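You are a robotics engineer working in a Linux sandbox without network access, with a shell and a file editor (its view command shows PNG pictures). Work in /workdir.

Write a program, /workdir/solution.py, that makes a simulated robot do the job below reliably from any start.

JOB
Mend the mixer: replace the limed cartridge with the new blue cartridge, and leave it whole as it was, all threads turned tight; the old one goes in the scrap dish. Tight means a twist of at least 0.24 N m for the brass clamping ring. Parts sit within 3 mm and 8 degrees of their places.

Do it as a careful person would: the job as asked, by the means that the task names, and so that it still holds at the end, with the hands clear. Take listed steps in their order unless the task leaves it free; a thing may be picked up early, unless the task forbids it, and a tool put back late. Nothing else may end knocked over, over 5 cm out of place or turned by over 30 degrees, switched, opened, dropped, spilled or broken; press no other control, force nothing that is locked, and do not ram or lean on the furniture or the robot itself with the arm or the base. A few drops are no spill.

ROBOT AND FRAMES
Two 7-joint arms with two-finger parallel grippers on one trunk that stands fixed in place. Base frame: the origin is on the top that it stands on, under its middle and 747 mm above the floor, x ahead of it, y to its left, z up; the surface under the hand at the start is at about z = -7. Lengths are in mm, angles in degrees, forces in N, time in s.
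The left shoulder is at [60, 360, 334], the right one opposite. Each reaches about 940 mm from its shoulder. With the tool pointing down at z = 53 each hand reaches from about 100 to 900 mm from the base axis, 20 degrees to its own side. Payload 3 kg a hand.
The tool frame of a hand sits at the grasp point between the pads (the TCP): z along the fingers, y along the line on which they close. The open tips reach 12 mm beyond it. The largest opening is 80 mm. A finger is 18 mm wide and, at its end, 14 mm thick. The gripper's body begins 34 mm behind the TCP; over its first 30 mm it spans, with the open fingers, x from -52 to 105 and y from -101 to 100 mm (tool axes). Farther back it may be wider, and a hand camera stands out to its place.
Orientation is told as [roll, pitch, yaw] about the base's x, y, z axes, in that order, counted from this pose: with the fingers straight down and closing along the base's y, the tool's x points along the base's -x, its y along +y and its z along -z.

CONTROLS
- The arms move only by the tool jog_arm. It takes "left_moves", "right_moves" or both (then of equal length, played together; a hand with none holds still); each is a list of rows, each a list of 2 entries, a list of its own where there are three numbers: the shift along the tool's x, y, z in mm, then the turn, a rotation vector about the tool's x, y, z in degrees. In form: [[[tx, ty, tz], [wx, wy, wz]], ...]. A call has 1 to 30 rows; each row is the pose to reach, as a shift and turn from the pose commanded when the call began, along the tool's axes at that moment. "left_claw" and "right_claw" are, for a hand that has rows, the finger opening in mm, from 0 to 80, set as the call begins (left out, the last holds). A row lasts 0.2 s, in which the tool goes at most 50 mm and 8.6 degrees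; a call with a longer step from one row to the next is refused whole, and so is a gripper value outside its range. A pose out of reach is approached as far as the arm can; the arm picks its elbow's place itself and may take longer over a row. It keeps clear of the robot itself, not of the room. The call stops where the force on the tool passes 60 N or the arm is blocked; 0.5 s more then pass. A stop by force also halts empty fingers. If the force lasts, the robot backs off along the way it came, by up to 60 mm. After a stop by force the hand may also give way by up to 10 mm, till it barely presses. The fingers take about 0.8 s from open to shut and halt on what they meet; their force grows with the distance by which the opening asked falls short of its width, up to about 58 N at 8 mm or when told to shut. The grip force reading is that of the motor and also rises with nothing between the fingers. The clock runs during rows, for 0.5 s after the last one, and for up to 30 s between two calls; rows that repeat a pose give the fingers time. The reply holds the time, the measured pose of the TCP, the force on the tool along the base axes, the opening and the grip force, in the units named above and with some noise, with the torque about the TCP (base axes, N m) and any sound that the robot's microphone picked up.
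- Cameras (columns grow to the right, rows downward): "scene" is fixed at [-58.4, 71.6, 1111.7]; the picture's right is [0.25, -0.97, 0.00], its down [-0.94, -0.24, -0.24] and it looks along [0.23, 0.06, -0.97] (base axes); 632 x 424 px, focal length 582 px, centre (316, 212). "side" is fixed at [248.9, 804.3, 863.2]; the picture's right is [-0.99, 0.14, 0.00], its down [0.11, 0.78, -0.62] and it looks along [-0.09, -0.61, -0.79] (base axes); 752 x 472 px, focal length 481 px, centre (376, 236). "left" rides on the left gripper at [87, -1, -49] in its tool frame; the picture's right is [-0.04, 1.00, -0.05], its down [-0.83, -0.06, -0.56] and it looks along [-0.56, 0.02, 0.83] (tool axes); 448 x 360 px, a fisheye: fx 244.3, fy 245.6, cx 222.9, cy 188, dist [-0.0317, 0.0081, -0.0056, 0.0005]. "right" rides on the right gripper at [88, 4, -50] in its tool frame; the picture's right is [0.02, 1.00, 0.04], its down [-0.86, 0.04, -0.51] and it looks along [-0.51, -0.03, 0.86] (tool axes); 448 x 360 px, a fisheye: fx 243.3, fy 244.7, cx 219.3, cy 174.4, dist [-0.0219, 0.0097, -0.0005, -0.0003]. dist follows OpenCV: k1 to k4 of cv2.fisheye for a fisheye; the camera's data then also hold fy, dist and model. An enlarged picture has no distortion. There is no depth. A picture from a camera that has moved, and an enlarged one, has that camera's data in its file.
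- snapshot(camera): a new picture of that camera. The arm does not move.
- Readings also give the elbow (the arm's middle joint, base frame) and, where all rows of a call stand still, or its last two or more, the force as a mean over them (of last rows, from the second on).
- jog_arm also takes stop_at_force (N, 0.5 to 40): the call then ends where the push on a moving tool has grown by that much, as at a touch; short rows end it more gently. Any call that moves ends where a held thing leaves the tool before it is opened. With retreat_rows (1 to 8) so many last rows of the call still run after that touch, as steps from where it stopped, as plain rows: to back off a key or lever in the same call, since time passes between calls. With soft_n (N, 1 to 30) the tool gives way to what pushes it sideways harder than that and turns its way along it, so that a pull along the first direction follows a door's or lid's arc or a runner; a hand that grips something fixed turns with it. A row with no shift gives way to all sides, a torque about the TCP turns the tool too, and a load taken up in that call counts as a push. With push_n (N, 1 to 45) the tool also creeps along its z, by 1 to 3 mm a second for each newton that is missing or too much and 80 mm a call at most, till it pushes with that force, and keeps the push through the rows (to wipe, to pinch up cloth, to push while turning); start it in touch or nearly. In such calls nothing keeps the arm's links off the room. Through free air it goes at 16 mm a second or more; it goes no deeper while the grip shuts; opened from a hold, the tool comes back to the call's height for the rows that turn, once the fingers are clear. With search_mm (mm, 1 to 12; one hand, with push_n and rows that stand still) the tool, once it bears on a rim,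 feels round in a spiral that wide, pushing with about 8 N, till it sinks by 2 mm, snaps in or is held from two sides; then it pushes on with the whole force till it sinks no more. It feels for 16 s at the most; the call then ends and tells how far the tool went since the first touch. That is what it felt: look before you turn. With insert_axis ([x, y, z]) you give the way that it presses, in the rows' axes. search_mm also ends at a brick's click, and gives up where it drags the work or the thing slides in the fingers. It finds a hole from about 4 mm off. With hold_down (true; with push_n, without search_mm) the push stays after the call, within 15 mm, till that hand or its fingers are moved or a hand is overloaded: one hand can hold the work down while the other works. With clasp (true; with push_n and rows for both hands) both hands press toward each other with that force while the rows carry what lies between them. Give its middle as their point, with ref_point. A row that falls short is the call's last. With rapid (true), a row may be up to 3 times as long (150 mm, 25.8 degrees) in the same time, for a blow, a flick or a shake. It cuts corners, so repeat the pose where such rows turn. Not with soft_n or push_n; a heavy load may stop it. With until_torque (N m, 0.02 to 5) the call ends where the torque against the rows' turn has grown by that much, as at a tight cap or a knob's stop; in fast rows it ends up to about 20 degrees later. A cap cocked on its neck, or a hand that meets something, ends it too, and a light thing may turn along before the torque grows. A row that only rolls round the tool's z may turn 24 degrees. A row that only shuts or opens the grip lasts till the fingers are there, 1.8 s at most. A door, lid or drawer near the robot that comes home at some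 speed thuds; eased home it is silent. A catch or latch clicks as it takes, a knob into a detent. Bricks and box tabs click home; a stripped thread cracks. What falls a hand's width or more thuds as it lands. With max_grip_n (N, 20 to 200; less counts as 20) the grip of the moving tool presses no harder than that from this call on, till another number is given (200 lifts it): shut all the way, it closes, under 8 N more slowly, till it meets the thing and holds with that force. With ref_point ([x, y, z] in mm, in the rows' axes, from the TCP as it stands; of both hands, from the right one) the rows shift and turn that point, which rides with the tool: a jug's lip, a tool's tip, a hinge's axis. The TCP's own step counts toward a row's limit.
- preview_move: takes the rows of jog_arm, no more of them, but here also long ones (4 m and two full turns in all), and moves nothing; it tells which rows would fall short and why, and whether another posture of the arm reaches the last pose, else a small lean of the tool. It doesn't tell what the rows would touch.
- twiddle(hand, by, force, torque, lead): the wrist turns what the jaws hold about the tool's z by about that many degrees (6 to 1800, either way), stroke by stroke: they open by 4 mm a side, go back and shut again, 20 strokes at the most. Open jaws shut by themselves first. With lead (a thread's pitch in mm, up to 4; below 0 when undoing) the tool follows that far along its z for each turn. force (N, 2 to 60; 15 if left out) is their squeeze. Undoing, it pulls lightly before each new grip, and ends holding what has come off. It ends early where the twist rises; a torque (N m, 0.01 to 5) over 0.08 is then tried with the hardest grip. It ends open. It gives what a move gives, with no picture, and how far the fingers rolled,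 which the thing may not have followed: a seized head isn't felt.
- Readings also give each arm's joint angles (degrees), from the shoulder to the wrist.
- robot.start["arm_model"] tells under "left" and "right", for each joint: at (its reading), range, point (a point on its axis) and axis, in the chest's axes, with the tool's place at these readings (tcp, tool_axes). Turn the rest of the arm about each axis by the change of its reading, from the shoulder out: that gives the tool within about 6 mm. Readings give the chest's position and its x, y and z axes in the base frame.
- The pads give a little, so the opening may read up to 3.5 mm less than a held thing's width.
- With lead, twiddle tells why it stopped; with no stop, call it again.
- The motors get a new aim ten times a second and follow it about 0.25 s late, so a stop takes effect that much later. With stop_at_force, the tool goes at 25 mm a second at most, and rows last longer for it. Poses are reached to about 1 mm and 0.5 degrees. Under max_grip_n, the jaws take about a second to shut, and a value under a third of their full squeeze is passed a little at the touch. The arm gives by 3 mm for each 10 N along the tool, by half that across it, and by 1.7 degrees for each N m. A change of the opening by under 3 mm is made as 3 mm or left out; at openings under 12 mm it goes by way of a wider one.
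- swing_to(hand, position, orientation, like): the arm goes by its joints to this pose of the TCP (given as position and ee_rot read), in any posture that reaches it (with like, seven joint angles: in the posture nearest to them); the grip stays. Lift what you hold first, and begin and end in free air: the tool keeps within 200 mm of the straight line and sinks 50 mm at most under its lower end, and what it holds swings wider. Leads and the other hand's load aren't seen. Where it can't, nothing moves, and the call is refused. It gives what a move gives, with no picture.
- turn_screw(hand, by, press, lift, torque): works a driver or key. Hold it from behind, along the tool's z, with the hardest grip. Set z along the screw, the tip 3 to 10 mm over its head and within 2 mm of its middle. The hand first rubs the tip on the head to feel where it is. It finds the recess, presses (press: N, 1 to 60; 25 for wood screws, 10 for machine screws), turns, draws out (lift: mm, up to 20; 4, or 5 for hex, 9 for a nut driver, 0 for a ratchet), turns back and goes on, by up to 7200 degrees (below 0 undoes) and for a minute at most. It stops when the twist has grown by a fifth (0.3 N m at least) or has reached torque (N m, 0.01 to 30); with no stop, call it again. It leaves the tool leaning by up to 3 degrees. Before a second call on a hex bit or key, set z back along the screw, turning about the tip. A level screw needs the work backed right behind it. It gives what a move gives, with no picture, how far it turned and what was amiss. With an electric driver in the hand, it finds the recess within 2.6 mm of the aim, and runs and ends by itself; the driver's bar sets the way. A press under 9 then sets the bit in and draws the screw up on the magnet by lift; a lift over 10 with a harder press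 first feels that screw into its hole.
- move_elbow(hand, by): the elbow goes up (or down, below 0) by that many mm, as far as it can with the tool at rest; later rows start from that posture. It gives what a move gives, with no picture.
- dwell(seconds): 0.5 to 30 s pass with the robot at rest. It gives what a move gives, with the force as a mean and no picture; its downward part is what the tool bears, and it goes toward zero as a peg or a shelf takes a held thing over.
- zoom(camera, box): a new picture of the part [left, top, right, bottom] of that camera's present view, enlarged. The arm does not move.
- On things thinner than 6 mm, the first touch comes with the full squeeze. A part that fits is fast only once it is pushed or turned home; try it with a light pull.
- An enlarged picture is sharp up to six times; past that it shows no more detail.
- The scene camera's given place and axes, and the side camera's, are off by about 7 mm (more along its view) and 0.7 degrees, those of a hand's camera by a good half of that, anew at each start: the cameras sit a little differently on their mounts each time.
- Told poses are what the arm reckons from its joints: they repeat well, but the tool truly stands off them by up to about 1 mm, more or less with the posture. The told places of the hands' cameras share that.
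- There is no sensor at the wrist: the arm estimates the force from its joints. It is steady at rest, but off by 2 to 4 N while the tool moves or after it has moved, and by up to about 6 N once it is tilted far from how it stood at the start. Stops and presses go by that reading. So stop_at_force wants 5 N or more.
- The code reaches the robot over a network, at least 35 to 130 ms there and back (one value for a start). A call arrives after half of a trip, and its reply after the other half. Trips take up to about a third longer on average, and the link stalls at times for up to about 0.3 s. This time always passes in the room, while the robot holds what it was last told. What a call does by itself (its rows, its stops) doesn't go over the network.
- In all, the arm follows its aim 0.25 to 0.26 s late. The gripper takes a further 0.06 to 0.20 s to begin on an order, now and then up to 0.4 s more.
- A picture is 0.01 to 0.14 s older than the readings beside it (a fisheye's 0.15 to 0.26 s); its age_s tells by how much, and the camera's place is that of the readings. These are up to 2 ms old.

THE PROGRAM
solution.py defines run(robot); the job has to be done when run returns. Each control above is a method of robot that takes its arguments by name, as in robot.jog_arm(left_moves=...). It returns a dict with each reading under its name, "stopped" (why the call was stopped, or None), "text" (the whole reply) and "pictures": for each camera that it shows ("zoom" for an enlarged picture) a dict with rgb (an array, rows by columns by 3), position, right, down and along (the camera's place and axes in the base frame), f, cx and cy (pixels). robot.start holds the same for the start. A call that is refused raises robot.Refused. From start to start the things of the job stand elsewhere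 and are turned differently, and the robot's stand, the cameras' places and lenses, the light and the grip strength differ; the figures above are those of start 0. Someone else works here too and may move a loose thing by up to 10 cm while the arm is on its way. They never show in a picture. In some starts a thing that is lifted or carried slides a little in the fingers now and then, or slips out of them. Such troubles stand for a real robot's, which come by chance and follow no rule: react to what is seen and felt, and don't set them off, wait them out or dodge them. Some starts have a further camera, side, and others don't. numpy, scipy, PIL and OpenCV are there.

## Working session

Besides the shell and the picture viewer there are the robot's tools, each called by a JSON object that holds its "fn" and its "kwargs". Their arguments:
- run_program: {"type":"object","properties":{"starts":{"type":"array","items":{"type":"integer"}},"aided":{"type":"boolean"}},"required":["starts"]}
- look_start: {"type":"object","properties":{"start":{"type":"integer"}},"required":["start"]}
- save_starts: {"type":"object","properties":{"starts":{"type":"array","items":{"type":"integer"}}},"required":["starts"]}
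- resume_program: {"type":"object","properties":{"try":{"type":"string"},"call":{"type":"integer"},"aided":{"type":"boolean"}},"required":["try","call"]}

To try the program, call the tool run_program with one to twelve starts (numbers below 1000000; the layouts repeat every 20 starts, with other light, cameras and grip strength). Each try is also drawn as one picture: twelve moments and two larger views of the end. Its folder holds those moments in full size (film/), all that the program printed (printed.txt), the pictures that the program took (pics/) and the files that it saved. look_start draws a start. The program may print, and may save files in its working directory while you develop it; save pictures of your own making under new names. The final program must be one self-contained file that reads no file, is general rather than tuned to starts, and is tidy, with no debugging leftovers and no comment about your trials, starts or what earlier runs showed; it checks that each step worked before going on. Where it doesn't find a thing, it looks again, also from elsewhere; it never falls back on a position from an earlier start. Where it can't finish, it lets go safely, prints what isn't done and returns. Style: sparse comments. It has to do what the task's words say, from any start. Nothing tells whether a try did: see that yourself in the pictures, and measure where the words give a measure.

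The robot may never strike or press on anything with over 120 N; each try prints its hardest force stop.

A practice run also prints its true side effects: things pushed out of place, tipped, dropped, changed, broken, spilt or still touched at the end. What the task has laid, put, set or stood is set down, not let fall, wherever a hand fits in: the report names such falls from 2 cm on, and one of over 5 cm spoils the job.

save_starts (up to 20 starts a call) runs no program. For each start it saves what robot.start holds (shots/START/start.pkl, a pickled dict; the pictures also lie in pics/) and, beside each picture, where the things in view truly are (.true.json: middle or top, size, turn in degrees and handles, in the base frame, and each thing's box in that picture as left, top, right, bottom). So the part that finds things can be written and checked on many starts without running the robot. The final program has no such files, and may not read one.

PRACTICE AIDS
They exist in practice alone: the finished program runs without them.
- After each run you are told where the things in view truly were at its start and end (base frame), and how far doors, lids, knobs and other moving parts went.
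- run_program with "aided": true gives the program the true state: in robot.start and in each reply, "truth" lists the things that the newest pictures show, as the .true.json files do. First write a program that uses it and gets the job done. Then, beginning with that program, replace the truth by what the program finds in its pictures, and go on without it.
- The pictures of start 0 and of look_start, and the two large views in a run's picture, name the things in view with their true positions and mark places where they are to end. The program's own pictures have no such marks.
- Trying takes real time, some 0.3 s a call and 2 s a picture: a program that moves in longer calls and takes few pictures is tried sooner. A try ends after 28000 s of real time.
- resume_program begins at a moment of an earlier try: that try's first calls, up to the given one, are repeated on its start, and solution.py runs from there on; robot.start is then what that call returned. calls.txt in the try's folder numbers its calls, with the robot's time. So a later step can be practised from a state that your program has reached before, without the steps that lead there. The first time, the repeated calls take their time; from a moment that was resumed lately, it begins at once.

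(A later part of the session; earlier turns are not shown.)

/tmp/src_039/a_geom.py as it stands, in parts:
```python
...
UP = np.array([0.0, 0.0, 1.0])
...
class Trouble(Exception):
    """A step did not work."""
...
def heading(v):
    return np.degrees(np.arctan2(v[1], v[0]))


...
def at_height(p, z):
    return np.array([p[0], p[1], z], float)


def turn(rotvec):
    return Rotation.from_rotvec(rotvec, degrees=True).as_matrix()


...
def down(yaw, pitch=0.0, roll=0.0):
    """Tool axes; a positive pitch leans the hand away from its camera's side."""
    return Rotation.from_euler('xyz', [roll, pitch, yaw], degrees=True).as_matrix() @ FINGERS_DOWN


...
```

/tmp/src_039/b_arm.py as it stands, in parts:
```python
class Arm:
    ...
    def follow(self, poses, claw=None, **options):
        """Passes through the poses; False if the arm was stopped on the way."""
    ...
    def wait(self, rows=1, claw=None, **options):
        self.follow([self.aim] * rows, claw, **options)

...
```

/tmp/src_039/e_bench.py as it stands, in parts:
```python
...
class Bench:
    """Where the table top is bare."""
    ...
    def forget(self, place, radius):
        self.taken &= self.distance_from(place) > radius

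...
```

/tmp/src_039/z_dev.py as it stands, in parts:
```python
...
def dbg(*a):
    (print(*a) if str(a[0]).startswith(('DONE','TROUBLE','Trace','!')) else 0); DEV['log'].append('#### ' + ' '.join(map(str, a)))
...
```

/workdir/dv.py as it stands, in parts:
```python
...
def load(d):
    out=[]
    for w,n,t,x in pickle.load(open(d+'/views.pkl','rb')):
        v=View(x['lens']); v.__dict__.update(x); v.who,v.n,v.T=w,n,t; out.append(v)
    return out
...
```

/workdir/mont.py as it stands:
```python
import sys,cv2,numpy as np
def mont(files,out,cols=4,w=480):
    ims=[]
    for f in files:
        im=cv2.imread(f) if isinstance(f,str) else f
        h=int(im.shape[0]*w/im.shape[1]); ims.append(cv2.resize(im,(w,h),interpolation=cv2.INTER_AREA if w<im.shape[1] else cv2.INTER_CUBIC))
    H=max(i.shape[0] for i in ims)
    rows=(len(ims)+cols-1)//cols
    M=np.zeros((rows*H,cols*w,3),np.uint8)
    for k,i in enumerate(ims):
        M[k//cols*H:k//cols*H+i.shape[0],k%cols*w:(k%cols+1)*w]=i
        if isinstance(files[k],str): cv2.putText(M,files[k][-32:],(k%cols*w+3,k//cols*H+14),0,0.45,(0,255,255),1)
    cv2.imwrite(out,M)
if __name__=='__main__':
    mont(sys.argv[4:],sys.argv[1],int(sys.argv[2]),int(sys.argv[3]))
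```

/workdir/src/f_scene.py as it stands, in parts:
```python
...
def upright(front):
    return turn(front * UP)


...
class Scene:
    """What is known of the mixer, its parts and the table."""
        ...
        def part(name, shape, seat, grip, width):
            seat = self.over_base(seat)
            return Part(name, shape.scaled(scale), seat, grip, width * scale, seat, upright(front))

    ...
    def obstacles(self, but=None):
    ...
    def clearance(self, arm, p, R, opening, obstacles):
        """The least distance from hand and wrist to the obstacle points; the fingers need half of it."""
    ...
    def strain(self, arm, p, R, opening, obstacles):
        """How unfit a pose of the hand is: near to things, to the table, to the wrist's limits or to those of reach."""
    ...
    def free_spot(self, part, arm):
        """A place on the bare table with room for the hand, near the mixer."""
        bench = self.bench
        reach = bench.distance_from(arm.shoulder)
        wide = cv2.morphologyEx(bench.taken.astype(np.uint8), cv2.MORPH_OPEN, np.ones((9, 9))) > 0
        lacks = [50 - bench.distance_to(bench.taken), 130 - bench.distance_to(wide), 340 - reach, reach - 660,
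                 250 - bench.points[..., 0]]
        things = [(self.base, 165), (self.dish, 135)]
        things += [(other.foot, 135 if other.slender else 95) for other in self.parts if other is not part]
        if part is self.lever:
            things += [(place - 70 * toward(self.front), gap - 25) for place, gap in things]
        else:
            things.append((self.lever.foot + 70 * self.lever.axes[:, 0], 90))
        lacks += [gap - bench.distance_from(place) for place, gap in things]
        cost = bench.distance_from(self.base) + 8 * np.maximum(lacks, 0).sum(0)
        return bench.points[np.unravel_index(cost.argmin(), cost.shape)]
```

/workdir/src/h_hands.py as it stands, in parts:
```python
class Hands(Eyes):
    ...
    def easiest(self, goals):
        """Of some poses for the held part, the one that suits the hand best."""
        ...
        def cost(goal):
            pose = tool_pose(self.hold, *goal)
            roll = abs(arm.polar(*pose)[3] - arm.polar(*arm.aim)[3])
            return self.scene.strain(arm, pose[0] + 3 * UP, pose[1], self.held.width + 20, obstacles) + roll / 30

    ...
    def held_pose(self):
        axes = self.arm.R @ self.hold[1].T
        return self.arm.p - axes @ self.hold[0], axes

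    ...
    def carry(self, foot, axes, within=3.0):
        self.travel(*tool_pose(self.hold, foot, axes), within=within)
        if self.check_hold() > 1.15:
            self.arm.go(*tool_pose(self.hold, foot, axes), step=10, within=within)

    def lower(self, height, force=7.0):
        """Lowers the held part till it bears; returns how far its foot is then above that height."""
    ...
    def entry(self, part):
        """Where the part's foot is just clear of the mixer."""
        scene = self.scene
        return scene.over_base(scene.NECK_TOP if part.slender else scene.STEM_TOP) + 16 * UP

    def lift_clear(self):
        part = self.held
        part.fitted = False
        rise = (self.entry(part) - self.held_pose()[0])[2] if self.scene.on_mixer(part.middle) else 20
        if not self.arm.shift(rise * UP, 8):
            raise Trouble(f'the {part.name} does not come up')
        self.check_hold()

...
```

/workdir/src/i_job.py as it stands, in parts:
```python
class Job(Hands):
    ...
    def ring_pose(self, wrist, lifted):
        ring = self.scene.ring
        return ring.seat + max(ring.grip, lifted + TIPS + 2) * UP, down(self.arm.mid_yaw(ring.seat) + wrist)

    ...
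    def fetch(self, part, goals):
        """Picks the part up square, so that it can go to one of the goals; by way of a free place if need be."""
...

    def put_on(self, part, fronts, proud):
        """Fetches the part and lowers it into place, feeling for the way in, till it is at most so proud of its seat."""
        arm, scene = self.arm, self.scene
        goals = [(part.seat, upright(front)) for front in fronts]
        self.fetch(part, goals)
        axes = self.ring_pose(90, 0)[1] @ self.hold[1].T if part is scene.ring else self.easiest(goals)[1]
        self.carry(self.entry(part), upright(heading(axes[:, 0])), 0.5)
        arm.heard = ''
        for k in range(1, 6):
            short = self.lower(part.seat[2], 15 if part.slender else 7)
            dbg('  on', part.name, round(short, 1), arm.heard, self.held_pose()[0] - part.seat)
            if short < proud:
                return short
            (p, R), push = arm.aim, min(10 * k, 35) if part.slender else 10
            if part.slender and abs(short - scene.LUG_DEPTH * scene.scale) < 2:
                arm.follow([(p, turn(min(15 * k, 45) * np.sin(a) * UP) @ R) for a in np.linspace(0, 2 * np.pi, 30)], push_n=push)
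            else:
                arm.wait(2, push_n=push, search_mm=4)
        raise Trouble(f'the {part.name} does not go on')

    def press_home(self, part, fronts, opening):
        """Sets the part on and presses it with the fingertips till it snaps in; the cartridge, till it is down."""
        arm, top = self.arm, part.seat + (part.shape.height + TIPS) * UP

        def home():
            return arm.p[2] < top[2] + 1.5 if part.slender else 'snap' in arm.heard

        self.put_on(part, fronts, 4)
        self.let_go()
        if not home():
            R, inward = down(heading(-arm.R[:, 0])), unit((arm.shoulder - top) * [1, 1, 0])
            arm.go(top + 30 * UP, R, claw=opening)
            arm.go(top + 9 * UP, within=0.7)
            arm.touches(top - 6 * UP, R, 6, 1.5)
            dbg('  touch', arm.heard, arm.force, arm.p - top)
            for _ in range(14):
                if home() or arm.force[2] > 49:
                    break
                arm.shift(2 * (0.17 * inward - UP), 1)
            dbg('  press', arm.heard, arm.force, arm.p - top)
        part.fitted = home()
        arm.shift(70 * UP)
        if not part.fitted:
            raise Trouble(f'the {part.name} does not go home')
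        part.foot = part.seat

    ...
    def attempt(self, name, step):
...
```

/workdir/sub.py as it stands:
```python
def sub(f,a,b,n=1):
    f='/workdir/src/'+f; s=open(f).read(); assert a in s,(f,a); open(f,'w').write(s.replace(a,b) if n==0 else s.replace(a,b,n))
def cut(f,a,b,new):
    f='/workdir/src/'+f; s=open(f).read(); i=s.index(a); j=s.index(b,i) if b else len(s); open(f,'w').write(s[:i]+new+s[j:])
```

View /workdir/runs/040_start31/film.png

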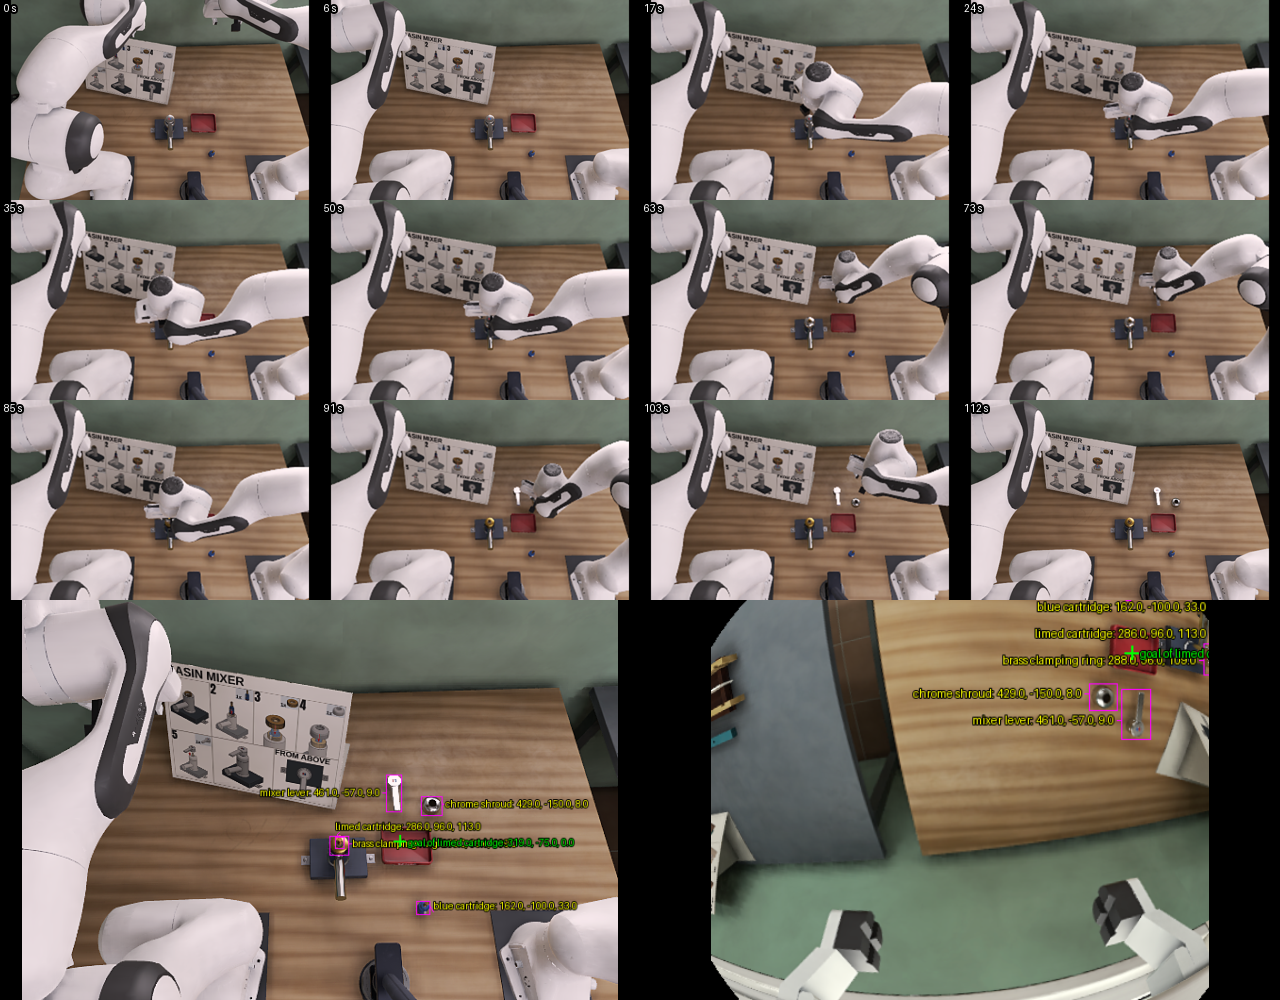

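```bash
cd /workdir && cat dv.py; grep "####" runs/040_start31/log.txt | head -12; sed -n '470,498p' runs/040_start41/log.txt | sed 's/ q\[.*\] / /; s/jog_arm r//' | cut -c1-200
```

```text
import pickle,glob,time,sys,os
from mont import mont
for f in sorted(glob.glob('/workdir/src/[a-y]_*.py')): exec(open(f).read())
np.set_printoptions(precision=2,suppress=True,linewidth=200)
def load(d):
    out=[]
    for w,n,t,x in pickle.load(open(d+'/views.pkl','rb')):
        v=View(x['lens']); v.__dict__.update(x); v.who,v.n,v.T=w,n,t; out.append(v)
    return out
def bgr(x): return np.ascontiguousarray(np.clip(x,0,255).astype(np.uint8)[...,::-1])
def g3(x): return bgr(np.dstack([x]*3))
#### cap0 [287.5  95.8 158.1] 0.962 felt 158.1
#### cap [287.5  95.8 158.1] 181.3 0.962 0.17 8
#### plan lever 0 [495.  -55.   11.8] [ 0.  0. -1.]
####   loose lever 4 0 
####   hold 19 [-0.1  0.4  0.3] [ 0.  -0.6 -0.1] 0.54 0.3
####   hold 19 [-0.1  0.1  0.1] [ 0.  -0.5  0.6] 0.55 0.1
####   set -0.0
#### plan shroud 0 [ 430. -150.   13.] [ 0.  0. -1.]
####   loose shroud 4 0 pop
####   hold 24 [ 0.6  0.2 -0. ] [-0.  -0.3 -0. ] 0.58 0.2
####   hold 24 [ 0.4 -0.1 -0.1] [ 0.  -0.3  0. ] 0.68 0.1
####   set 0.1
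337 lower<put_on<press_home<<lambda>  t555.8 {'stop_at_force': 10} p[262.2, 152.6, 120.3] [-0.1, 0.1, -149.6] F[-3.1, -1.9, 1.9] Tz0.18 w45.5/35.6  
        T chrome shroud [262.0, 153.0, 117.0] y-60.0 t6 z[103.0, 130.0]
338 lower<put_on<press_home<<lambda>  t558.0 {'stop_at_force': 7} p[262.8, 152.6, 116.0] [-0.1, 0.3, -149.7] F[-1.2, 2.3, 0.0] Tz0.12 w45.5/35.6 stopped in row 8 (right hand): the force on the tool ch
        T blue cartridge [259.0, 152.0, 105.0] y-75.0 t1 z[70.0, 140.0]
        T chrome shroud [263.0, 153.0, 113.0] y-60.0 t17 z[95.0, 130.0]
339 lower<put_on<press_home<<lambda>  t559.5 {'stop_at_force': 7} p[262.8, 152.6, 115.9] [-0.1, 0.3, -149.8] F[-1.8, 1.0, -1.0] Tz0.11 w45.5/35.8 stopped in row 5 (right hand): the force on the tool c
####   on shroud 7.8  [2.9 0.9 7.8]
340 put_on<press_home<<lambda><attempt  t568.2 {'push_n': 10, 'search_mm': 4} p[262.8, 153.5, 115.3] [0.4, -0.2, -148.9] F[-1.8, -1.8, -0.1] Tz0.17 w45.5/36.0 stopped in row 2 (right hand): it sank an
        T chrome shroud [263.0, 154.0, 112.0] y-60.0 t18 z[94.0, 130.0]
341 lower<put_on<press_home<<lambda>  t569.6 {'stop_at_force': 7} p[262.8, 153.5, 115.3] [0.4, -0.2, -148.9] F[-1.7, -1.5, -0.1] Tz0.16 w45.5/36.2 stopped in row 4 (right hand): the force on the tool 
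342 lower<put_on<press_home<<lambda>  t571.0 {'stop_at_force': 7} p[262.8, 153.5, 115.3] [0.4, -0.2, -148.9] F[-1.5, -1.2, -0.6] Tz0.15 w45.5/35.7 stopped in row 4 (right hand): the force on the tool 
####   on shroud 7.2  [2.9 1.7 7.2]
343 put_on<press_home<<lambda><attempt  t578.6 {'push_n': 10, 'search_mm': 4} p[263.3, 153.5, 115.1] [0.6, -0.4, -148.4] F[0.0, -3.7, 1.5] Tz0.17 w45.5/36.0 stopped in row 2 (right hand): it sank and 
        T chrome shroud [263.0, 153.0, 112.0] y-60.0 t18 z[94.0, 130.0]
344 lower<put_on<press_home<<lambda>  t580.0 {'stop_at_force': 7} p[263.3, 153.6, 115.1] [0.6, -0.4, -148.4] F[-0.1, -3.3, 0.6] Tz0.16 w45.5/35.9 stopped in row 4 (right hand): the force on the tool c
345 lower<put_on<press_home<<lambda>  t581.4 {'stop_at_force': 7} p[263.3, 153.6, 115.1] [0.6, -0.4, -148.4] F[-0.2, -3.2, 0.8] Tz0.16 w45.5/35.6 stopped in row 4 (right hand): the force on the tool c
        T chrome shroud [263.0, 154.0, 112.0] y-60.0 t18 z[94.0, 130.0]
####   on shroud 7.0  [3.4 1.7 7. ]
346 put_on<press_home<<lambda><attempt  t585.6 {'push_n': 10, 'search_mm': 4} p[263.2, 153.6, 115.0] [0.5, 0.0, -148.7] F[-0.3, -3.4, 0.9] Tz0.17 w45.5/35.8 stopped in row 2 (right hand): it sank and 
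347 lower<put_on<press_home<<lambda>  t587.0 {'stop_at_force': 7} p[263.2, 153.6, 115.1] [0.5, 0.0, -148.6] F[-0.2, -3.3, 0.7] Tz0.16 w45.5/36.2 stopped in row 4 (right hand): the force on the tool ch
348 lower<put_on<press_home<<lambda>  t588.4 {'stop_at_force': 7} p[263.2, 153.6, 115.1] [0.5, 0.0, -148.6] F[-0.3, -3.3, 0.7] Tz0.16 w45.5/35.6 stopped in row 4 (right hand): the force on the tool ch
####   on shroud 7.0  [3.3 1.8 7. ]
349 put_on<press_home<<lambda><attempt  t593.0 {'push_n': 10, 'search_mm': 4} p[263.1, 153.7, 115.0] [0.4, 0.1, -148.6] F[-0.4, -4.7, -0.5] Tz0.17 w45.5/35.3 stopped in row 2 (right hand): it sank and
        T chrome shroud [263.0, 154.0, 112.0] y-60.0 t19 z[94.0, 130.0]
350 lower<put_on<press_home<<lambda>  t594.4 {'stop_at_force': 7} p[263.1, 153.7, 115.0] [0.4, 0.1, -148.6] F[0.0, -4.0, -1.7] Tz0.16 w45.5/35.5 stopped in row 4 (right hand): the force on the tool ch
351 lower<put_on<press_home<<lambda>  t595.8 {'stop_at_force': 7} p[263.1, 153.7, 115.0] [0.4, 0.1, -148.6] F[-0.4, -4.6, -0.8] Tz0.17 w45.5/35.1 stopped in row 4 (right hand): the force on the tool c
####   on shroud 6.9  [3.2 1.9 6.9]
352 put_on<press_home<<lambda><attempt  t600.1 {'push_n': 10, 'search_mm': 4} p[263.0, 153.7, 114.9] [0.4, 0.2, -148.5] F[0.1, -4.7, 0.1] Tz0.17 w45.5/35.9 stopped in row 2 (right hand): it sank and b
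#### ! put on the shroud: the shroud does not go on
```

```bash
cd /workdir && cat > t14.py <<'E'
from dv import *
class A(Arm):
    def __init__(s,side):
        s.side=side; s.shoulder=np.array([60.,360*side,0]); s.aim=(np.array([300.,0,300]),down(0))
V=load('runs/040_start31')
print([(v.who[:20],v.n) for v in V[:8]])
ov=[v for v in V if v.who.startswith('overviews')][:3]; fixed=[v for v in V if v.who.startswith('scene_view')][0]
arm=A(-1)
sc=Scene(np.array([287.5,95.8,158.1]),181.3,0.962,(arm,A(1)))
sc.bench=Bench(ov+[fixed],sc.level); sc.dish=at_height([319,-75],sc.level); sc.new.foot=at_height([162,-100],sc.level)
for place, radius in ((sc.base, 115), (sc.dish, 88), (sc.new.foot, 40)): sc.bench.forget(place, radius)
sc.lever.foot=at_height([495,-55],sc.level); sc.shroud.foot=at_height([430,-150],sc.level)
spot=sc.free_spot(sc.ring,arm); print(spot)
ob=sc.obstacles(sc.ring)
for f in (sc.ring.seat,spot):
    print([round(sc.clearance(arm,f+sc.ring.grip*UP,down(y),61,ob)) for y in range(0,360,30)],[sc.strain(arm,f+sc.ring.grip*UP,down(y),61,ob) for y in range(0,360,90)])
cv2.imwrite('/tmp/b.png',cv2.resize(sc.bench.taken.T[::-1,::-1].astype(np.uint8)*255,None,fx=3,fy=3,interpolation=0))
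E
python3 t14.py
```

```text
[('scene_view<survey<at', 3), ('survey<attempt<dev_r', 4), ('overviews<survey<att', 6), ('overviews<survey<att', 8), ('overviews<survey<att', 10), ('measure_mixer<survey', 13), ('measure_mixer<survey', 16), ('measure_mixer<survey', 19)]
[310.   250.    -3.52]
[2, 2, 2, 2, 2, 2, 2, 2, 2, 2, 2, 2] [0.0, 0.0, 0.0, np.float64(51.524811851229174)]
[0, 0, 0, 0, 0, 0, 0, 0, 0, 0, 0, 0] [inf, inf, inf, inf]
```

View /tmp/b.png

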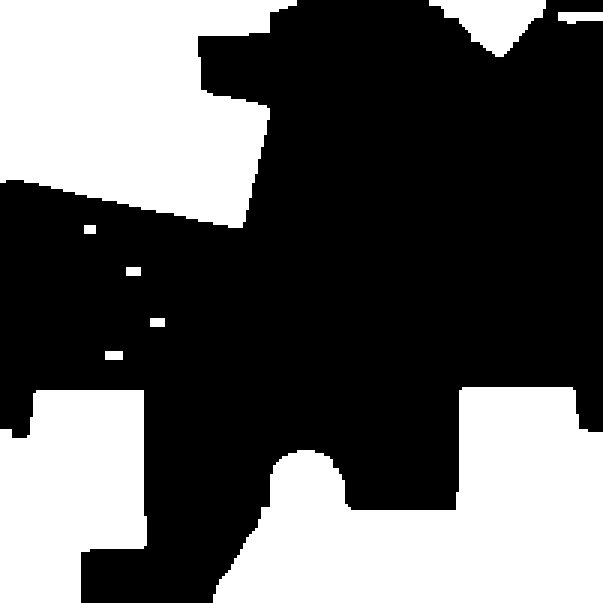

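```bash
cd /workdir && python3 - <<'E'
from sub import *
sub('f_scene.py',"""        return bench.points[np.unravel_index(cost.argmin(), cost.shape)]
""","""        obstacles = self.obstacles(part)
        for spot in bench.points.reshape(-1, 3)[np.argsort(cost, axis=None)[:4000:4]]:
            if any(self.strain(arm, spot + part.grip * UP, down(self.front + yaw), 75, obstacles) < 30 for yaw in (0, 180)):
                return spot
        raise Trouble('there is no free place on the table')
""")
cut('i_job.py','    def put_on(','    def press_home(','''    def feel_in(self, part, short, effort):
        """Feels for the way in with a light push: round about, or by turning where the lug bears on the neck."""
        arm, (p, R), push = self.arm, self.arm.aim, 11 * effort if part.slender else 10
        if part.slender and abs(short - self.scene.LUG_DEPTH * self.scene.scale) < 2:
            arm.follow([(p, turn(15 * effort * np.sin(a) * UP) @ R) for a in np.linspace(0, 2 * np.pi, 30)], push_n=push)
        else:
            arm.wait(2, push_n=push, search_mm=4)

    def put_on(self, part, fronts, proud):
        """Fetches the part and lowers it into place; returns by how much, less than proud, it stands over its seat."""
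        arm, scene, force = self.arm, self.scene, 15 if part.slender else 7
        goals = [(part.seat, upright(front)) for front in fronts]
        self.fetch(part, goals)
        axes = self.ring_pose(90, 0)[1] @ self.hold[1].T if part is scene.ring else self.easiest(goals)[1]
        for effort in (1, 2, 3):
            self.carry(self.entry(part), upright(heading(axes[:, 0])), 0.5)
            arm.heard = ''
            short = self.lower(part.seat[2], force)
            dbg('  on', part.name, round(short, 1), arm.heard, self.held_pose()[0] - part.seat)
            if short > proud:
                self.feel_in(part, short, effort)
                short = self.lower(part.seat[2], force)
                dbg('  on2', round(short, 1), arm.heard, self.held_pose()[0] - part.seat)
            if short < proud or 'snap' in arm.heard:
                return short
            self.lift_clear()
        raise Trouble(f'the {part.name} does not go on')

''')
E
python3 t14.py | tail -3; sh b.sh; grep "####" runs/040_start41/log.txt | grep -A3 "on blue"
```

```text
[ 375.   -230.     -3.52]
[2, 2, 2, 2, 2, 2, 2, 2, 2, 2, 2, 2] [0.0, 0.0, 0.0, np.float64(51.524811851229174)]
[25, 27, 31, 36, 25, 25, 25, 27, 31, 36, 25, 25] [0.0, 0.0, np.float64(2.574138078648218), np.float64(47.42586192135181)]
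####   on blue cartridge 7.2  [-0.6  0.2  7.2]
####   on blue cartridge -0.1  [-0.5  0.2 -0.1]
####   touch  [-1.6  1.6 -3.3] [-0.4 -0.  -0.2]
####   press  [-1.6  1.6 -3.3] [-0.4 -0.  -0.2]
#### locate ring [449.6  65.2  -5.2] [0. 0. 1.] [0.1 0.1 0.2] 0.56
```

{"fn": "run_program", "kwargs": {"starts": [31,42,43,44,45,46,47,48,49,50,52,53], "aided": true}}

```text
start 31: the program ran to its end; ended at 522 s after 347 calls; force stops 0; side effects: none; picture: runs/041_start31/film.png
truly, at the start (base frame, mm): blue cartridge middle [162.0, -100.0, 33.0], turned -84.0 degrees; chrome shroud middle [288.0, 96.0, 113.0], turned -89.0 degrees; mixer lever middle [255.0, 95.0, 145.0], turned -89.0 degrees; scrap dish top [319.0, -75.0, 0.0], turned -92.0 degrees; basin mixer leaflet middle [572.0, 296.0, 138.0], turned -103.0 degrees
truly, at the end (base frame, mm): blue cartridge middle [286.0, 96.0, 113.0], turned -88.0 degrees; chrome shroud middle [288.0, 96.0, 113.0], turned -90.0 degrees; mixer lever middle [255.0, 95.0, 145.0], turned -88.0 degrees; limed cartridge middle [317.0, -73.0, 37.0], turned -105.0 degrees; scrap dish top [319.0, -75.0, 0.0], turned -92.0 degrees
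DONE
calls 347 time 522.1

start 42: the program ran to its end; ended at 153 s after 105 calls; force stops 0; side effects: none; picture: runs/041_start42/film.png
truly, at the start (base frame, mm): blue cartridge middle [105.0, 138.0, 28.0], turned -75.0 degrees; chrome shroud middle [265.0, 206.0, 111.0], turned -82.0 degrees; mixer lever middle [232.0, 201.0, 145.0], turned -82.0 degrees; scrap dish top [211.0, -18.0, -6.0], turned -132.0 degrees; basin mixer leaflet middle [512.0, 592.0, 114.0], turned -67.0 degrees
truly, at the end (base frame, mm): blue cartridge middle [105.0, 138.0, 28.0], turned -75.0 degrees; brass clamping ring middle [265.0, 206.0, 108.0], turned -82.0 degrees; chrome shroud middle [264.0, 219.0, 133.0], turned -82.0 degrees; mixer lever middle [327.0, 65.0, 4.0], turned -82.0 degrees; limed cartridge middle [264.0, 206.0, 112.0], turned -82.0 degrees; scrap dish top [211.0, -18.0, -6.0], turned -132.0 degrees; basin mixer leaflet middle [512.0, 592.0, 114.0], turned -67.0 degrees
! unscrew the clamping ring: the right hand cannot get to [265. 206. 118.]
! unscrew the clamping ring: something is in the way of the ring
! unscrew the clamping ring: something is in the way of the ring
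! unscrew the clamping ring: something is in the way of the ring
TROUBLE Not done: unscrew the clamping ring
calls 105 time 152.6

start 43: the program ran to its end; ended at 725 s after 445 calls; force stops 0; side effects: none; picture: runs/041_start43/film.png
truly, at the start (base frame, mm): blue cartridge middle [342.0, 18.0, 32.0], turned -160.0 degrees; chrome shroud middle [302.0, 125.0, 106.0], turned -93.0 degrees; mixer lever middle [272.0, 126.0, 136.0], turned -93.0 degrees; scrap dish top [208.0, -175.0, 2.0], turned -99.0 degrees; basin mixer leaflet middle [605.0, 282.0, 127.0], turned -113.0 degrees
truly, at the end (base frame, mm): blue cartridge middle [301.0, 125.0, 106.0], turned -94.0 degrees; chrome shroud middle [302.0, 125.0, 106.0], turned -59.0 degrees; mixer lever middle [272.0, 127.0, 136.0], turned -95.0 degrees; limed cartridge middle [208.0, -175.0, 36.0], turned -102.0 degrees; scrap dish top [208.0, -175.0, 2.0], turned -99.0 degrees
! put in the blue cartridge: the blue cartridge does not go on
DONE
calls 445 time 724.8

start 44: the program ran to its end; ended at 1289 s after 554 calls; force stops 0; side effects: none; picture: runs/041_start44/film.png
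truly, at the start (base frame, mm): blue cartridge middle [244.0, 48.0, 34.0], turned 164.0 degrees; chrome shroud middle [304.0, 216.0, 115.0], turned -87.0 degrees; mixer lever middle [271.0, 214.0, 148.0], turned -87.0 degrees; scrap dish top [257.0, -73.0, 0.0], turned -105.0 degrees; basin mixer leaflet middle [621.0, 606.0, 128.0], turned -103.0 degrees
truly, at the end (base frame, mm): blue cartridge middle [303.0, 216.0, 115.0], turned -88.0 degrees; brass clamping ring middle [257.0, -73.0, 41.0], turned 17.0 degrees; chrome shroud middle [510.0, 120.0, 8.0], turned -30.0 degrees; mixer lever middle [386.0, 83.0, 9.0], turned -87.0 degrees; limed cartridge middle [255.0, -73.0, 38.0], turned -90.0 degrees; scrap dish top [257.0, -72.0, 0.0], turned -105.0 degrees
! put the limed cartridge in the scrap dish: the fingers have missed the limed cartridge
! screw the clamping ring tight: the ring is not to be found
! screw the clamping ring tight: the ring is not to be found
! screw the clamping ring tight: the hand cannot get at the ring
! screw the clamping ring tight: the hand cannot get at the ring
TROUBLE Not done: screw the clamping ring tight
calls 554 time 1288.5

start 45: the program ran to its end; ended at 592 s after 393 calls; force stops 0; side effects: none; picture: runs/041_start45/film.png
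truly, at the start (base frame, mm): blue cartridge middle [207.0, -163.0, 37.0], turned 34.0 degrees; chrome shroud middle [259.0, 57.0, 116.0], turned -77.0 degrees; mixer lever middle [228.0, 50.0, 148.0], turned -77.0 degrees; scrap dish top [406.0, 95.0, 4.0], turned -162.0 degrees; basin mixer leaflet middle [476.0, 522.0, 131.0], turned -86.0 degrees; red scrap dish middle [406.0, 95.0, 11.0], turned -162.0 degrees
truly, at the end (base frame, mm): blue cartridge middle [258.0, 57.0, 116.0], turned -77.0 degrees; chrome shroud middle [259.0, 57.0, 116.0], turned -61.0 degrees; mixer lever middle [228.0, 50.0, 148.0], turned -77.0 degrees; limed cartridge middle [406.0, 95.0, 40.0], turned -45.0 degrees; scrap dish top [406.0, 95.0, 4.0], turned -162.0 degrees; basin mixer leaflet middle [476.0, 522.0, 131.0], turned -86.0 degrees
DONE
calls 393 time 591.7

start 46: the program ran to its end; ended at 583 s after 394 calls; force stops 0; side effects: none; picture: runs/041_start46/film.png
truly, at the start (base frame, mm): blue cartridge middle [162.0, 38.0, 26.0], turned 75.0 degrees; chrome shroud middle [305.0, 139.0, 101.0], turned -95.0 degrees; mixer lever middle [274.0, 141.0, 131.0], turned -95.0 degrees; scrap dish top [238.0, -96.0, -4.0], turned -120.0 degrees; basin mixer leaflet middle [660.0, 383.0, 121.0], turned -98.0 degrees; red scrap dish middle [238.0, -96.0, 3.0], turned -120.0 degrees
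truly, at the end (base frame, mm): blue cartridge middle [303.0, 139.0, 101.0], turned -91.0 degrees; brass clamping ring middle [305.0, 139.0, 98.0], turned 3.0 degrees; chrome shroud middle [305.0, 139.0, 101.0], turned -89.0 degrees; mixer lever middle [274.0, 142.0, 131.0], turned -95.0 degrees; limed cartridge middle [236.0, -96.0, 30.0], turned -103.0 degrees; scrap dish top [238.0, -96.0, -4.0], turned -120.0 degrees
DONE
calls 394 time 583.1

start 47: the program ran to its end; ended at 331 s after 225 calls; force stops 0; side effects: none; picture: runs/041_start47/film.png
truly, at the start (base frame, mm): blue cartridge middle [142.0, 140.0, 26.0], turned -151.0 degrees; chrome shroud middle [222.0, 204.0, 104.0], turned -76.0 degrees; mixer lever middle [192.0, 196.0, 136.0], turned -76.0 degrees; scrap dish top [171.0, -70.0, -6.0], turned -42.0 degrees; basin mixer leaflet middle [440.0, 552.0, 123.0], turned -91.0 degrees
truly, at the end (base frame, mm): blue cartridge middle [142.0, 140.0, 26.0], turned -151.0 degrees; brass clamping ring middle [390.0, 76.0, -3.0], turned 152.0 degrees; chrome shroud middle [384.0, 170.0, 2.0], turned -90.0 degrees; mixer lever middle [264.0, 47.0, 3.0], turned -76.0 degrees; limed cartridge middle [170.0, -72.0, 30.0], turned -75.0 degrees; scrap dish top [171.0, -70.0, -6.0], turned -42.0 degrees; basin mixer leaflet middle [440.0, 552.0, 123.0], turned -91.0 degrees
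! put in the blue cartridge: the hand cannot get at the blue cartridge
! put in the blue cartridge: the hand cannot get at the blue cartridge
! put in the blue cartridge: the hand cannot get at the blue cartridge
! put in the blue cartridge: the hand cannot get at the blue cartridge
TROUBLE Not done: put in the blue cartridge
calls 225 time 331.2

start 48: the program ran to its end; ended at 571 s after 367 calls; force stops 0; side effects: none; picture: runs/041_start48/film.png
truly, at the start (base frame, mm): blue cartridge middle [389.0, -23.0, 33.0], turned 83.0 degrees; chrome shroud middle [323.0, 91.0, 119.0], turned -95.0 degrees; mixer lever middle [288.0, 94.0, 154.0], turned -95.0 degrees; scrap dish top [215.0, -73.0, -3.0], turned -43.0 degrees; basin mixer leaflet middle [632.0, 339.0, 121.0], turned -104.0 degrees
truly, at the end (base frame, mm): blue cartridge middle [322.0, 91.0, 120.0], turned -92.0 degrees; brass clamping ring middle [323.0, 91.0, 116.0], turned -55.0 degrees; chrome shroud middle [323.0, 91.0, 119.0], turned -5.0 degrees; mixer lever middle [288.0, 94.0, 154.0], turned -95.0 degrees; limed cartridge middle [212.0, -74.0, 37.0], turned -90.0 degrees; scrap dish top [215.0, -73.0, -3.0], turned -43.0 degrees
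DONE
calls 367 time 570.5

start 49: the program ran to its end; ended at 589 s after 392 calls; force stops 0; side effects: none; picture: runs/041_start49/film.png
truly, at the start (base frame, mm): blue cartridge middle [333.0, 15.0, 34.0], turned 160.0 degrees; chrome shroud middle [279.0, -79.0, 112.0], turned -102.0 degrees; mixer lever middle [248.0, -73.0, 144.0], turned -102.0 degrees; scrap dish top [76.0, -157.0, 1.0], turned -166.0 degrees; basin mixer leaflet middle [626.0, 84.0, 140.0], turned -87.0 degrees
truly, at the end (base frame, mm): blue cartridge middle [278.0, -79.0, 113.0], turned -102.0 degrees; brass clamping ring middle [279.0, -79.0, 109.0], turned -32.0 degrees; chrome shroud middle [279.0, -79.0, 112.0], turned -111.0 degrees; mixer lever middle [248.0, -73.0, 144.0], turned -101.0 degrees; limed cartridge middle [76.0, -157.0, 38.0], turned -48.0 degrees; scrap dish top [76.0, -157.0, 1.0], turned -166.0 degrees
! put in the blue cartridge: the blue cartridge cannot be brought to its place
DONE
calls 392 time 588.9

start 50: the program ran to its end; ended at 496 s after 325 calls; force stops 0; side effects: none; picture: runs/041_start50/film.png
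truly, at the start (base frame, mm): blue cartridge middle [248.0, 99.0, 30.0], turned 16.0 degrees; chrome shroud middle [303.0, -49.0, 105.0], turned -75.0 degrees; mixer lever middle [274.0, -57.0, 135.0], turned -75.0 degrees; scrap dish top [216.0, -171.0, -1.0], turned -74.0 degrees; basin mixer leaflet middle [461.0, 413.0, 139.0], turned -82.0 degrees
truly, at the end (base frame, mm): blue cartridge middle [302.0, -50.0, 105.0], turned -72.0 degrees; chrome shroud middle [303.0, -49.0, 105.0], turned -91.0 degrees; mixer lever middle [274.0, -57.0, 135.0], turned -74.0 degrees; limed cartridge middle [216.0, -173.0, 34.0], turned -1.0 degrees; scrap dish top [216.0, -171.0, -1.0], turned -74.0 degrees; basin mixer leaflet middle [461.0, 413.0, 139.0], turned -82.0 degrees
DONE
calls 325 time 496.2

start 52: the program ran to its end; ended at 538 s after 357 calls; force stops 0; side effects: none; picture: runs/041_start52/film.png
truly, at the start (base frame, mm): blue cartridge middle [313.0, -82.0, 25.0], turned -164.0 degrees; chrome shroud middle [284.0, 53.0, 101.0], turned -76.0 degrees; mixer lever middle [253.0, 46.0, 132.0], turned -76.0 degrees; scrap dish top [131.0, -165.0, -6.0], turned -118.0 degrees; basin mixer leaflet middle [594.0, 316.0, 132.0], turned -79.0 degrees
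truly, at the end (base frame, mm): blue cartridge middle [282.0, 53.0, 101.0], turned -79.0 degrees; brass clamping ring middle [284.0, 53.0, 98.0], turned -56.0 degrees; chrome shroud middle [284.0, 53.0, 101.0], turned -60.0 degrees; mixer lever middle [253.0, 46.0, 132.0], turned -76.0 degrees; limed cartridge middle [130.0, -166.0, 29.0], turned -30.0 degrees; scrap dish top [131.0, -165.0, -6.0], turned -118.0 degrees
DONE
calls 357 time 538.3

start 53: the program ran to its end; ended at 592 s after 384 calls; force stops 0; side effects: none; picture: runs/041_start53/film.png
truly, at the start (base frame, mm): blue cartridge middle [358.0, 74.0, 37.0], turned 122.0 degrees; chrome shroud middle [293.0, 169.0, 121.0], turned -102.0 degrees; mixer lever middle [260.0, 177.0, 155.0], turned -102.0 degrees; scrap dish top [241.0, -4.0, 2.0], turned -136.0 degrees; basin mixer leaflet middle [615.0, 369.0, 138.0], turned -88.0 degrees
truly, at the end (base frame, mm): blue cartridge middle [292.0, 170.0, 121.0], turned -100.0 degrees; chrome shroud middle [293.0, 169.0, 121.0], turned -60.0 degrees; mixer lever middle [260.0, 177.0, 155.0], turned -103.0 degrees; limed cartridge middle [241.0, -3.0, 41.0], turned -103.0 degrees; scrap dish top [241.0, -4.0, 2.0], turned -136.0 degrees
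DONE
calls 384 time 591.9
```

```bash
cd /workdir && cat > lg.sh <<'E'
# lg.sh rundir from to : log lines, shortened
sed -n "$2,$3p" runs/$1/log.txt | sed 's/ q\[[^]]*\] / /; s/jog_arm r//; s/<attempt[a-z_<]*//; s/<<lambda>//; s/stopped in row [0-9]* (right hand)/STOP/' | cut -c1-${4:-190}
E
grep -n "####" runs/041_start42/log.txt | cut -c1-120 | head -20; echo; grep -n "####" runs/041_start44/log.txt | cut -c1-120 | sed -n '10,30p'
```

```text
40:#### cap0 [265.4 206.  158.9] 1.001 felt 158.5
41:#### cap [265.4 206.  158.6] 187.8 1.002 0.13 8
43:#### plan lever 0 [360.   70.    6.3] [ 0.  0. -1.]
53:####   loose lever 7 2.2 pop
57:####   hold 20 [-1.5  0.1  0.8] [ 0.1 -0.7  0.6] 0.57 0.3
62:####   hold 20 [ 0.3  0.3 -0.6] [-0.   0.  -0.1] 0.61 0.3
68:####   set 0.2
72:#### plan shroud 0 [440.  130.    8.8] [ 0.  0. -1.]
79:####   loose shroud 4 0 pop
85:####   hold 25 [ 0.7  0.1 -0.1] [ 0.  -0.5  0. ] 0.61 0.2
90:####   hold 25 [ 0.7 -0.2 -0.5] [ 0.  -0.4  0. ] 0.63 0.2
98:####   set 0.3
105:#### plan ring 0 [350.  -25.    6.8] [ 0.  0. -1.]
114:#### ! unscrew the clamping ring: the right hand cannot get to [265. 206. 118.]
119:#### plan ring 0 [350.  -25.    6.8] [ 0.  0. -1.]
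128:#### ! unscrew the clamping ring: something is in the way of the ring
133:#### plan ring 0 [350.  -25.    6.8] [ 0.  0. -1.]
141:#### ! unscrew the clamping ring: something is in the way of the ring
146:#### plan ring 0 [350.  -25.    6.8] [ 0.  0. -1.]
151:#### ! unscrew the clamping ring: something is in the way of the ring

86:####   hold 25 [ 0.9 -0.3 -0.2] [ 0.  -0.7  0. ] 0.61 0.3
91:####   hold 25 [ 0.8 -0.2 -0.2] [-0.1 -0.8 -0. ] 0.59 0.2
99:####   set 0.7
103:#### plan ring 0 [375.   -5.   11.5] [ 0.  0. -1.]
145:####   undone 5
149:####   hold 21 [-0.4 -0.4 -0.5] [-0.1  0.5  0. ] 0.61 0.5
154:####   hold 21 [-0.4  0.1 -0.3] [-0.1  0.2  0. ] 0.62 0.4
160:####   set 0.1
170:#### plan limed cartridge 0 [259.  -73.8  60. ] [ 0.  0. -1.]
178:#### ! put the limed cartridge in the scrap dish: the fingers have missed the limed cartridge
183:#### plan limed cartridge 0 [259.  -73.8  60. ] [ 0.  0. -1.]
204:####   loose limed cartridge 9 3.2 
210:####   hold 13 [0.8 0.3 0.2] [-0.5 -1.6 -0.6] 0.5 0.6
219:####   hold 13 [ 0.7 -0.1 -0.2] [-0.3 -1.9 -0.3] 0.53 0.4
221:#### dish [256.5 -73.1  -4.4] [-2.5  0.7  0. ]
228:####   hold 13 [ 0.7 -0.6 -0.4] [-0.2 -2.1 -0.3] 0.49 0.6
246:####   set 0.4
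260:#### locate limed cartridge [256.4 -72.9   0.4] [ 0. -0.  1.] [-0.5 -0.7  0.4] 0.41
262:#### dish [258.  -72.8  -4.4] [1.6 0.3 0. ]
272:#### locate blue cartridge [243.8  45.9  -3.6] [0. 0. 1.] [-2.2  0.9  0.8] 0.55
273:#### lug 162.6 0.31
```

```bash
cd /workdir && sh lg.sh 041_start42 88 113 170; echo; sh lg.sh 041_start44 152 178 170
```

```text
        T chrome shroud [439.0, 129.0, 32.0] y-60.0 t0 z[20.0, 44.0]
68 check_hold<carry<set_down<put_aside zoom
####   hold 25 [ 0.7 -0.2 -0.5] [ 0.  -0.4  0. ] 0.63 0.2
69 lower<set_down<put_aside<take_off  t95.9 {'stop_at_force': 10.0} p[440.0, 128.8, 17.4] [0.0, -0.3, 29.1] F[0.4, 0.7, -0.6] Tz0.17 w49.9/37.5  
        T chrome shroud [440.0, 129.0, 11.0] y-60.0 t0 z[-2.0, 23.0]
70 lower<set_down<put_aside<take_off  t98.8 {'stop_at_force': 7.0} p[440.3, 130.4, 9.2] [0.1, -0.3, 29.1] F[0.3, -0.1, -0.5] Tz0.01 w49.9/37.9 STOP: the force on the tool
        T chrome shroud [440.0, 130.0, 2.0] y-60.0 t0 z[-10.0, 15.0]
71 lower<set_down<put_aside<take_off  t100.1 {'stop_at_force': 7.0} p[440.3, 129.6, 9.1] [0.1, -0.3, 29.1] F[-1.1, 1.1, 0.5] Tz-0.03 w49.9/38.3 STOP: the force on the too
        T chrome shroud [440.0, 129.0, 2.0] y-60.0 t0 z[-10.0, 15.0]
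72 lower<set_down<put_aside<take_off  t101.5 {'stop_at_force': 7.0} p[440.2, 129.7, 9.1] [0.1, -0.3, 29.6] F[-0.1, 0.2, 0.4] Tz-0.01 w49.9/37.9 STOP: the force on the too
####   set 0.3
73 open<let_go<set_down<put_aside  t102.6 {'right_claw': 69.9} p[440.2, 129.6, 9.0] [0.1, -0.3, 29.6] F[-0.2, 0.4, -0.4] Tz-0.04 w69.9/0.0  
        T chrome shroud [435.0, 138.0, 3.0] y-60.0 t1 z[-10.0, 16.0]
74 let_go<set_down<put_aside<take_off  t103.8  p[439.6, 128.6, 64.5] [0.1, -0.3, 29.5] F[0.4, 0.2, -0.5] Tz0.06 w69.9/0.0  
        T chrome shroud [435.0, 137.0, 58.0] y-60.0 t1 z[46.0, 71.0]
75 plan<put_aside<take_off preview_move right every row is in reach
        T chrome shroud [435.0, 137.0, 58.0] y-60.0 t1 z[45.0, 71.0]
#### plan ring 0 [350.  -25.    6.8] [ 0.  0. -1.]
76 travel<take<pick_up<put_aside  t106.7 {'right_claw': 65.0} p[264.9, 205.5, 173.3] [0.1, 0.2, 7.8] F[0.7, 0.6, -0.2] Tz0.15 w65.0/0.0  
        T chrome shroud [264.0, 212.0, 167.0] y-82.0 t1 z[154.0, 180.0]
77 take<pick_up<put_aside<take_off  t109.7 {'stop_at_force': 12} p[265.1, 207.6, 124.9] [0.4, 0.1, 7.9] F[0.8, 3.6, 3.8] Tz0.15 w65.5/2.3  
        T chrome shroud [264.0, 216.0, 136.0] y-80.0 t36 z[111.0, 161.0]
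78 take<pick_up<put_aside<take_off  t110.6  p[265.1, 208.5, 123.9] [0.4, 0.0, 8.0] F[-0.2, 4.1, 10.4] Tz0.12 w65.5/1.6  
        T chrome shroud [264.0, 217.0, 135.0] y-80.0 t36 z[111.0, 160.0]
79 take<pick_up<put_aside<take_off  t111.6  p[265.2, 208.6, 123.3] [0.3, -0.2, 7.6] F[-1.0, 9.0, 17.0] Tz0.08 w65.5/1.6  
        T chrome shroud [264.0, 217.0, 135.0] y-81.0 t36 z[110.0, 160.0]

        T brass clamping ring [374.0, -5.0, 34.0] y-176.0 t1 z[27.0, 41.0]
120 check_hold<carry<set_down<put_aside zoom
####   hold 21 [-0.4  0.1 -0.3] [-0.1  0.2  0. ] 0.62 0.4
121 lower<set_down<put_aside<take_off  t174.9 {'stop_at_force': 10.0} p[375.1, -5.4, 19.4] [0.5, -0.1, -179.9] F[0.4, 0.5, -0.8] Tz-0.03 w41.8/43.4  
        T brass clamping ring [375.0, -6.0, 13.0] y-176.0 t1 z[6.0, 20.0]
122 lower<set_down<put_aside<take_off  t177.9 {'stop_at_force': 7.0} p[375.6, -4.8, 9.8] [0.3, 0.0, -179.9] F[0.6, 1.2, 0.4] Tz0.04 w41.8/43.6 STOP: the force on the tool
        T brass clamping ring [375.0, -5.0, 3.0] y-176.0 t1 z[-4.0, 10.0]
123 lower<set_down<put_aside<take_off  t179.3 {'stop_at_force': 7.0} p[375.1, -4.9, 9.7] [0.2, 0.0, -180.0] F[1.6, 1.7, 0.9] Tz0.04 w41.8/43.5 STOP: the force on the tool
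####   set 0.1
124 open<let_go<set_down<put_aside  t180.5 {'right_claw': 61.8} p[375.3, -5.1, 9.7] [0.2, 0.0, -180.0] F[1.5, 1.8, 0.3] Tz0.07 w61.9/0.8  
        T brass clamping ring [375.0, 5.0, 4.0] y-176.0 t3 z[-4.0, 12.0]
125 let_go<set_down<put_aside<take_off  t181.8  p[374.9, -5.7, 64.8] [0.2, 0.0, -179.9] F[-0.2, 0.4, -1.4] Tz-0.02 w61.9/0.0  
        T brass clamping ring [374.0, 4.0, 59.0] y-176.0 t3 z[51.0, 67.0]
126 plan<scrap_old  t185.1  p[375.4, -5.6, 359.5] [0.1, 0.0, -179.9] F[0.5, 0.8, -0.9] Tz0.0 w61.9/0.0  
        T brass clamping ring [375.0, 4.0, 354.0] y-176.0 t3 z[346.0, 361.0]
127 plan<scrap_old swing_to r t188.3 {'hand': 'right', 'position': [380, -100, 380], 'orientation': [0, 0, 84], 'like': [39, -25, 0, 137, 0, 70, -45]} p[379.8, -100.5, 37
        T brass clamping ring [389.0, -101.0, 374.0] y88.0 t3 z[366.0, 382.0]
128 plan<scrap_old preview_move right every row is in reach
#### plan limed cartridge 0 [259.  -73.8  60. ] [ 0.  0. -1.]
129 travel<take<pick_up<scrap_old  t192.5 {'right_claw': 31.0} p[304.6, 216.6, 192.7] [0.0, -0.3, 3.0] F[0.7, 1.2, 0.6] Tz0.03 w42.2/44.1  
        T brass clamping ring [305.0, 216.0, 187.0] y7.0 t3 z[179.0, 195.0]
130 take<pick_up<scrap_old  t195.5 {'stop_at_force': 12} p[305.4, 216.4, 142.1] [-0.1, -0.2, 2.9] F[1.5, 0.5, 1.2] Tz0.02 w42.2/44.3  
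        T brass clamping ring [306.0, 216.0, 136.0] y7.0 t3 z[129.0, 144.0]
131 take<pick_up<scrap_old  t196.5  p[304.8, 216.3, 138.3] [0.0, -0.2, 2.9] F[0.9, 0.9, 0.6] Tz0.06 w42.2/43.9  
        T brass clamping ring [305.0, 216.0, 132.0] y7.0 t3 z[125.0, 140.0]
132 close<take<pick_up<scrap_old  t197.5 {'max_grip_n': 70, 'right_claw': 0.0} p[305.3, 216.4, 138.2] [-0.1, -0.2, 2.9] F[0.9, 0.9, 0.5] Tz0.03 w42.2/43.6  
#### ! put the limed cartridge in the scrap dish: the fingers have missed the limed cartridge
```

```bash
cd /workdir && sh lg.sh 041_start42 114 119 170; sh lg.sh 041_start44 178 183 170; head -30 e_next.py; sed -n '70,74p' runs/041_start42/calls.txt | cut -c1-200; sed -n '122,125p' runs/041_start44/calls.txt | cut -c1-200
```

```text
#### ! unscrew the clamping ring: the right hand cannot get to [265. 206. 118.]
80 open<recover  t113.3 {'right_claw': 80.0} p[265.6, 208.7, 122.9] [0.1, -0.2, 7.7] F[-0.3, 0.3, -0.7] Tz0.08 w80.0/0.1  
        T chrome shroud [264.0, 218.0, 134.0] y-81.0 t40 z[108.0, 160.0]
81 recover  t115.0  p[265.9, 204.0, 230.1] [-0.3, -0.1, 7.6] F[0.1, 1.0, -1.4] Tz0.08 w80.0/0.0  
82 plan<put_aside<take_off preview_move right every row is in reach
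#### plan ring 0 [350.  -25.    6.8] [ 0.  0. -1.]
#### ! put the limed cartridge in the scrap dish: the fingers have missed the limed cartridge
133 open<recover  t198.7 {'right_claw': 62.2} p[305.3, 216.4, 138.2] [-0.1, -0.2, 2.9] F[0.8, 1.0, 0.3] Tz0.04 w61.9/0.1  
        T brass clamping ring [307.0, 216.0, 120.0] y12.0 t20 z[105.0, 135.0]
134 recover  t200.5  p[304.9, 216.0, 240.0] [-0.1, -0.2, 3.0] F[-0.6, 1.4, -1.6] Tz0.05 w61.9/0.1  
135 plan<scrap_old preview_move right every row is in reach
#### plan limed cartridge 0 [259.  -73.8  60. ] [ 0.  0. -1.]
def run(robot):
    a=Arm(robot,'right'); a.log('start')
    def t(n='ring'): tr(robot.zoom(camera='right',box=[110,150,340,330]),n)
    c=np.array([294.0,3.1,118]); R=down(7); tz=-3
    a.go([c[0],c[1],215],a.R,step=5)
    a.go([c[0],c[1],215],down(90))
    P=np.array([450,20,tz+17])
    a.take(robot.swing_to(hand='right',position=[P[0],P[1],215],orientation=[0,0,7],like=[44,0,0,140,0,40,37])); a.log('swing')
    a.go(P+[0,0,10],R,tag='')
    a.go(P+[0,0,-5],R,step=2,stop_at_force=5)
    a.grip(70)
    a.go(P+[0,0,80],R,tag='')
    r=robot.snapshot(camera='right');tr(r,'ring')
    zoom_at(robot,'right',r['pictures']['right'],P,90)
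    a.go([P[0],P[1],215],R,tag='')
    a.go([c[0],c[1],195],R,40,tag='')
    r=robot.snapshot(camera='right')
    zoom_at(robot,'right',r['pictures']['right'],c+[0,0,10],70)
    a.go([c[0],c[1],140],R,step=10)
    a.grip(0,max_grip_n=200); t('limed')
    for k in range(8):
        r=a.jog([((0,0,-2),(0,0,0))],tag='pull')
    a.go([c[0],c[1],225],a.R,step=3); t('limed')
70 98.8 s jog_arm
71 100.1 s jog_arm
72 101.5 s jog_arm
73 102.6 s jog_arm
74 103.8 s jog_arm
122 177.9 s jog_arm
123 179.3 s jog_arm
124 180.5 s jog_arm
125 181.8 s jog_arm
```

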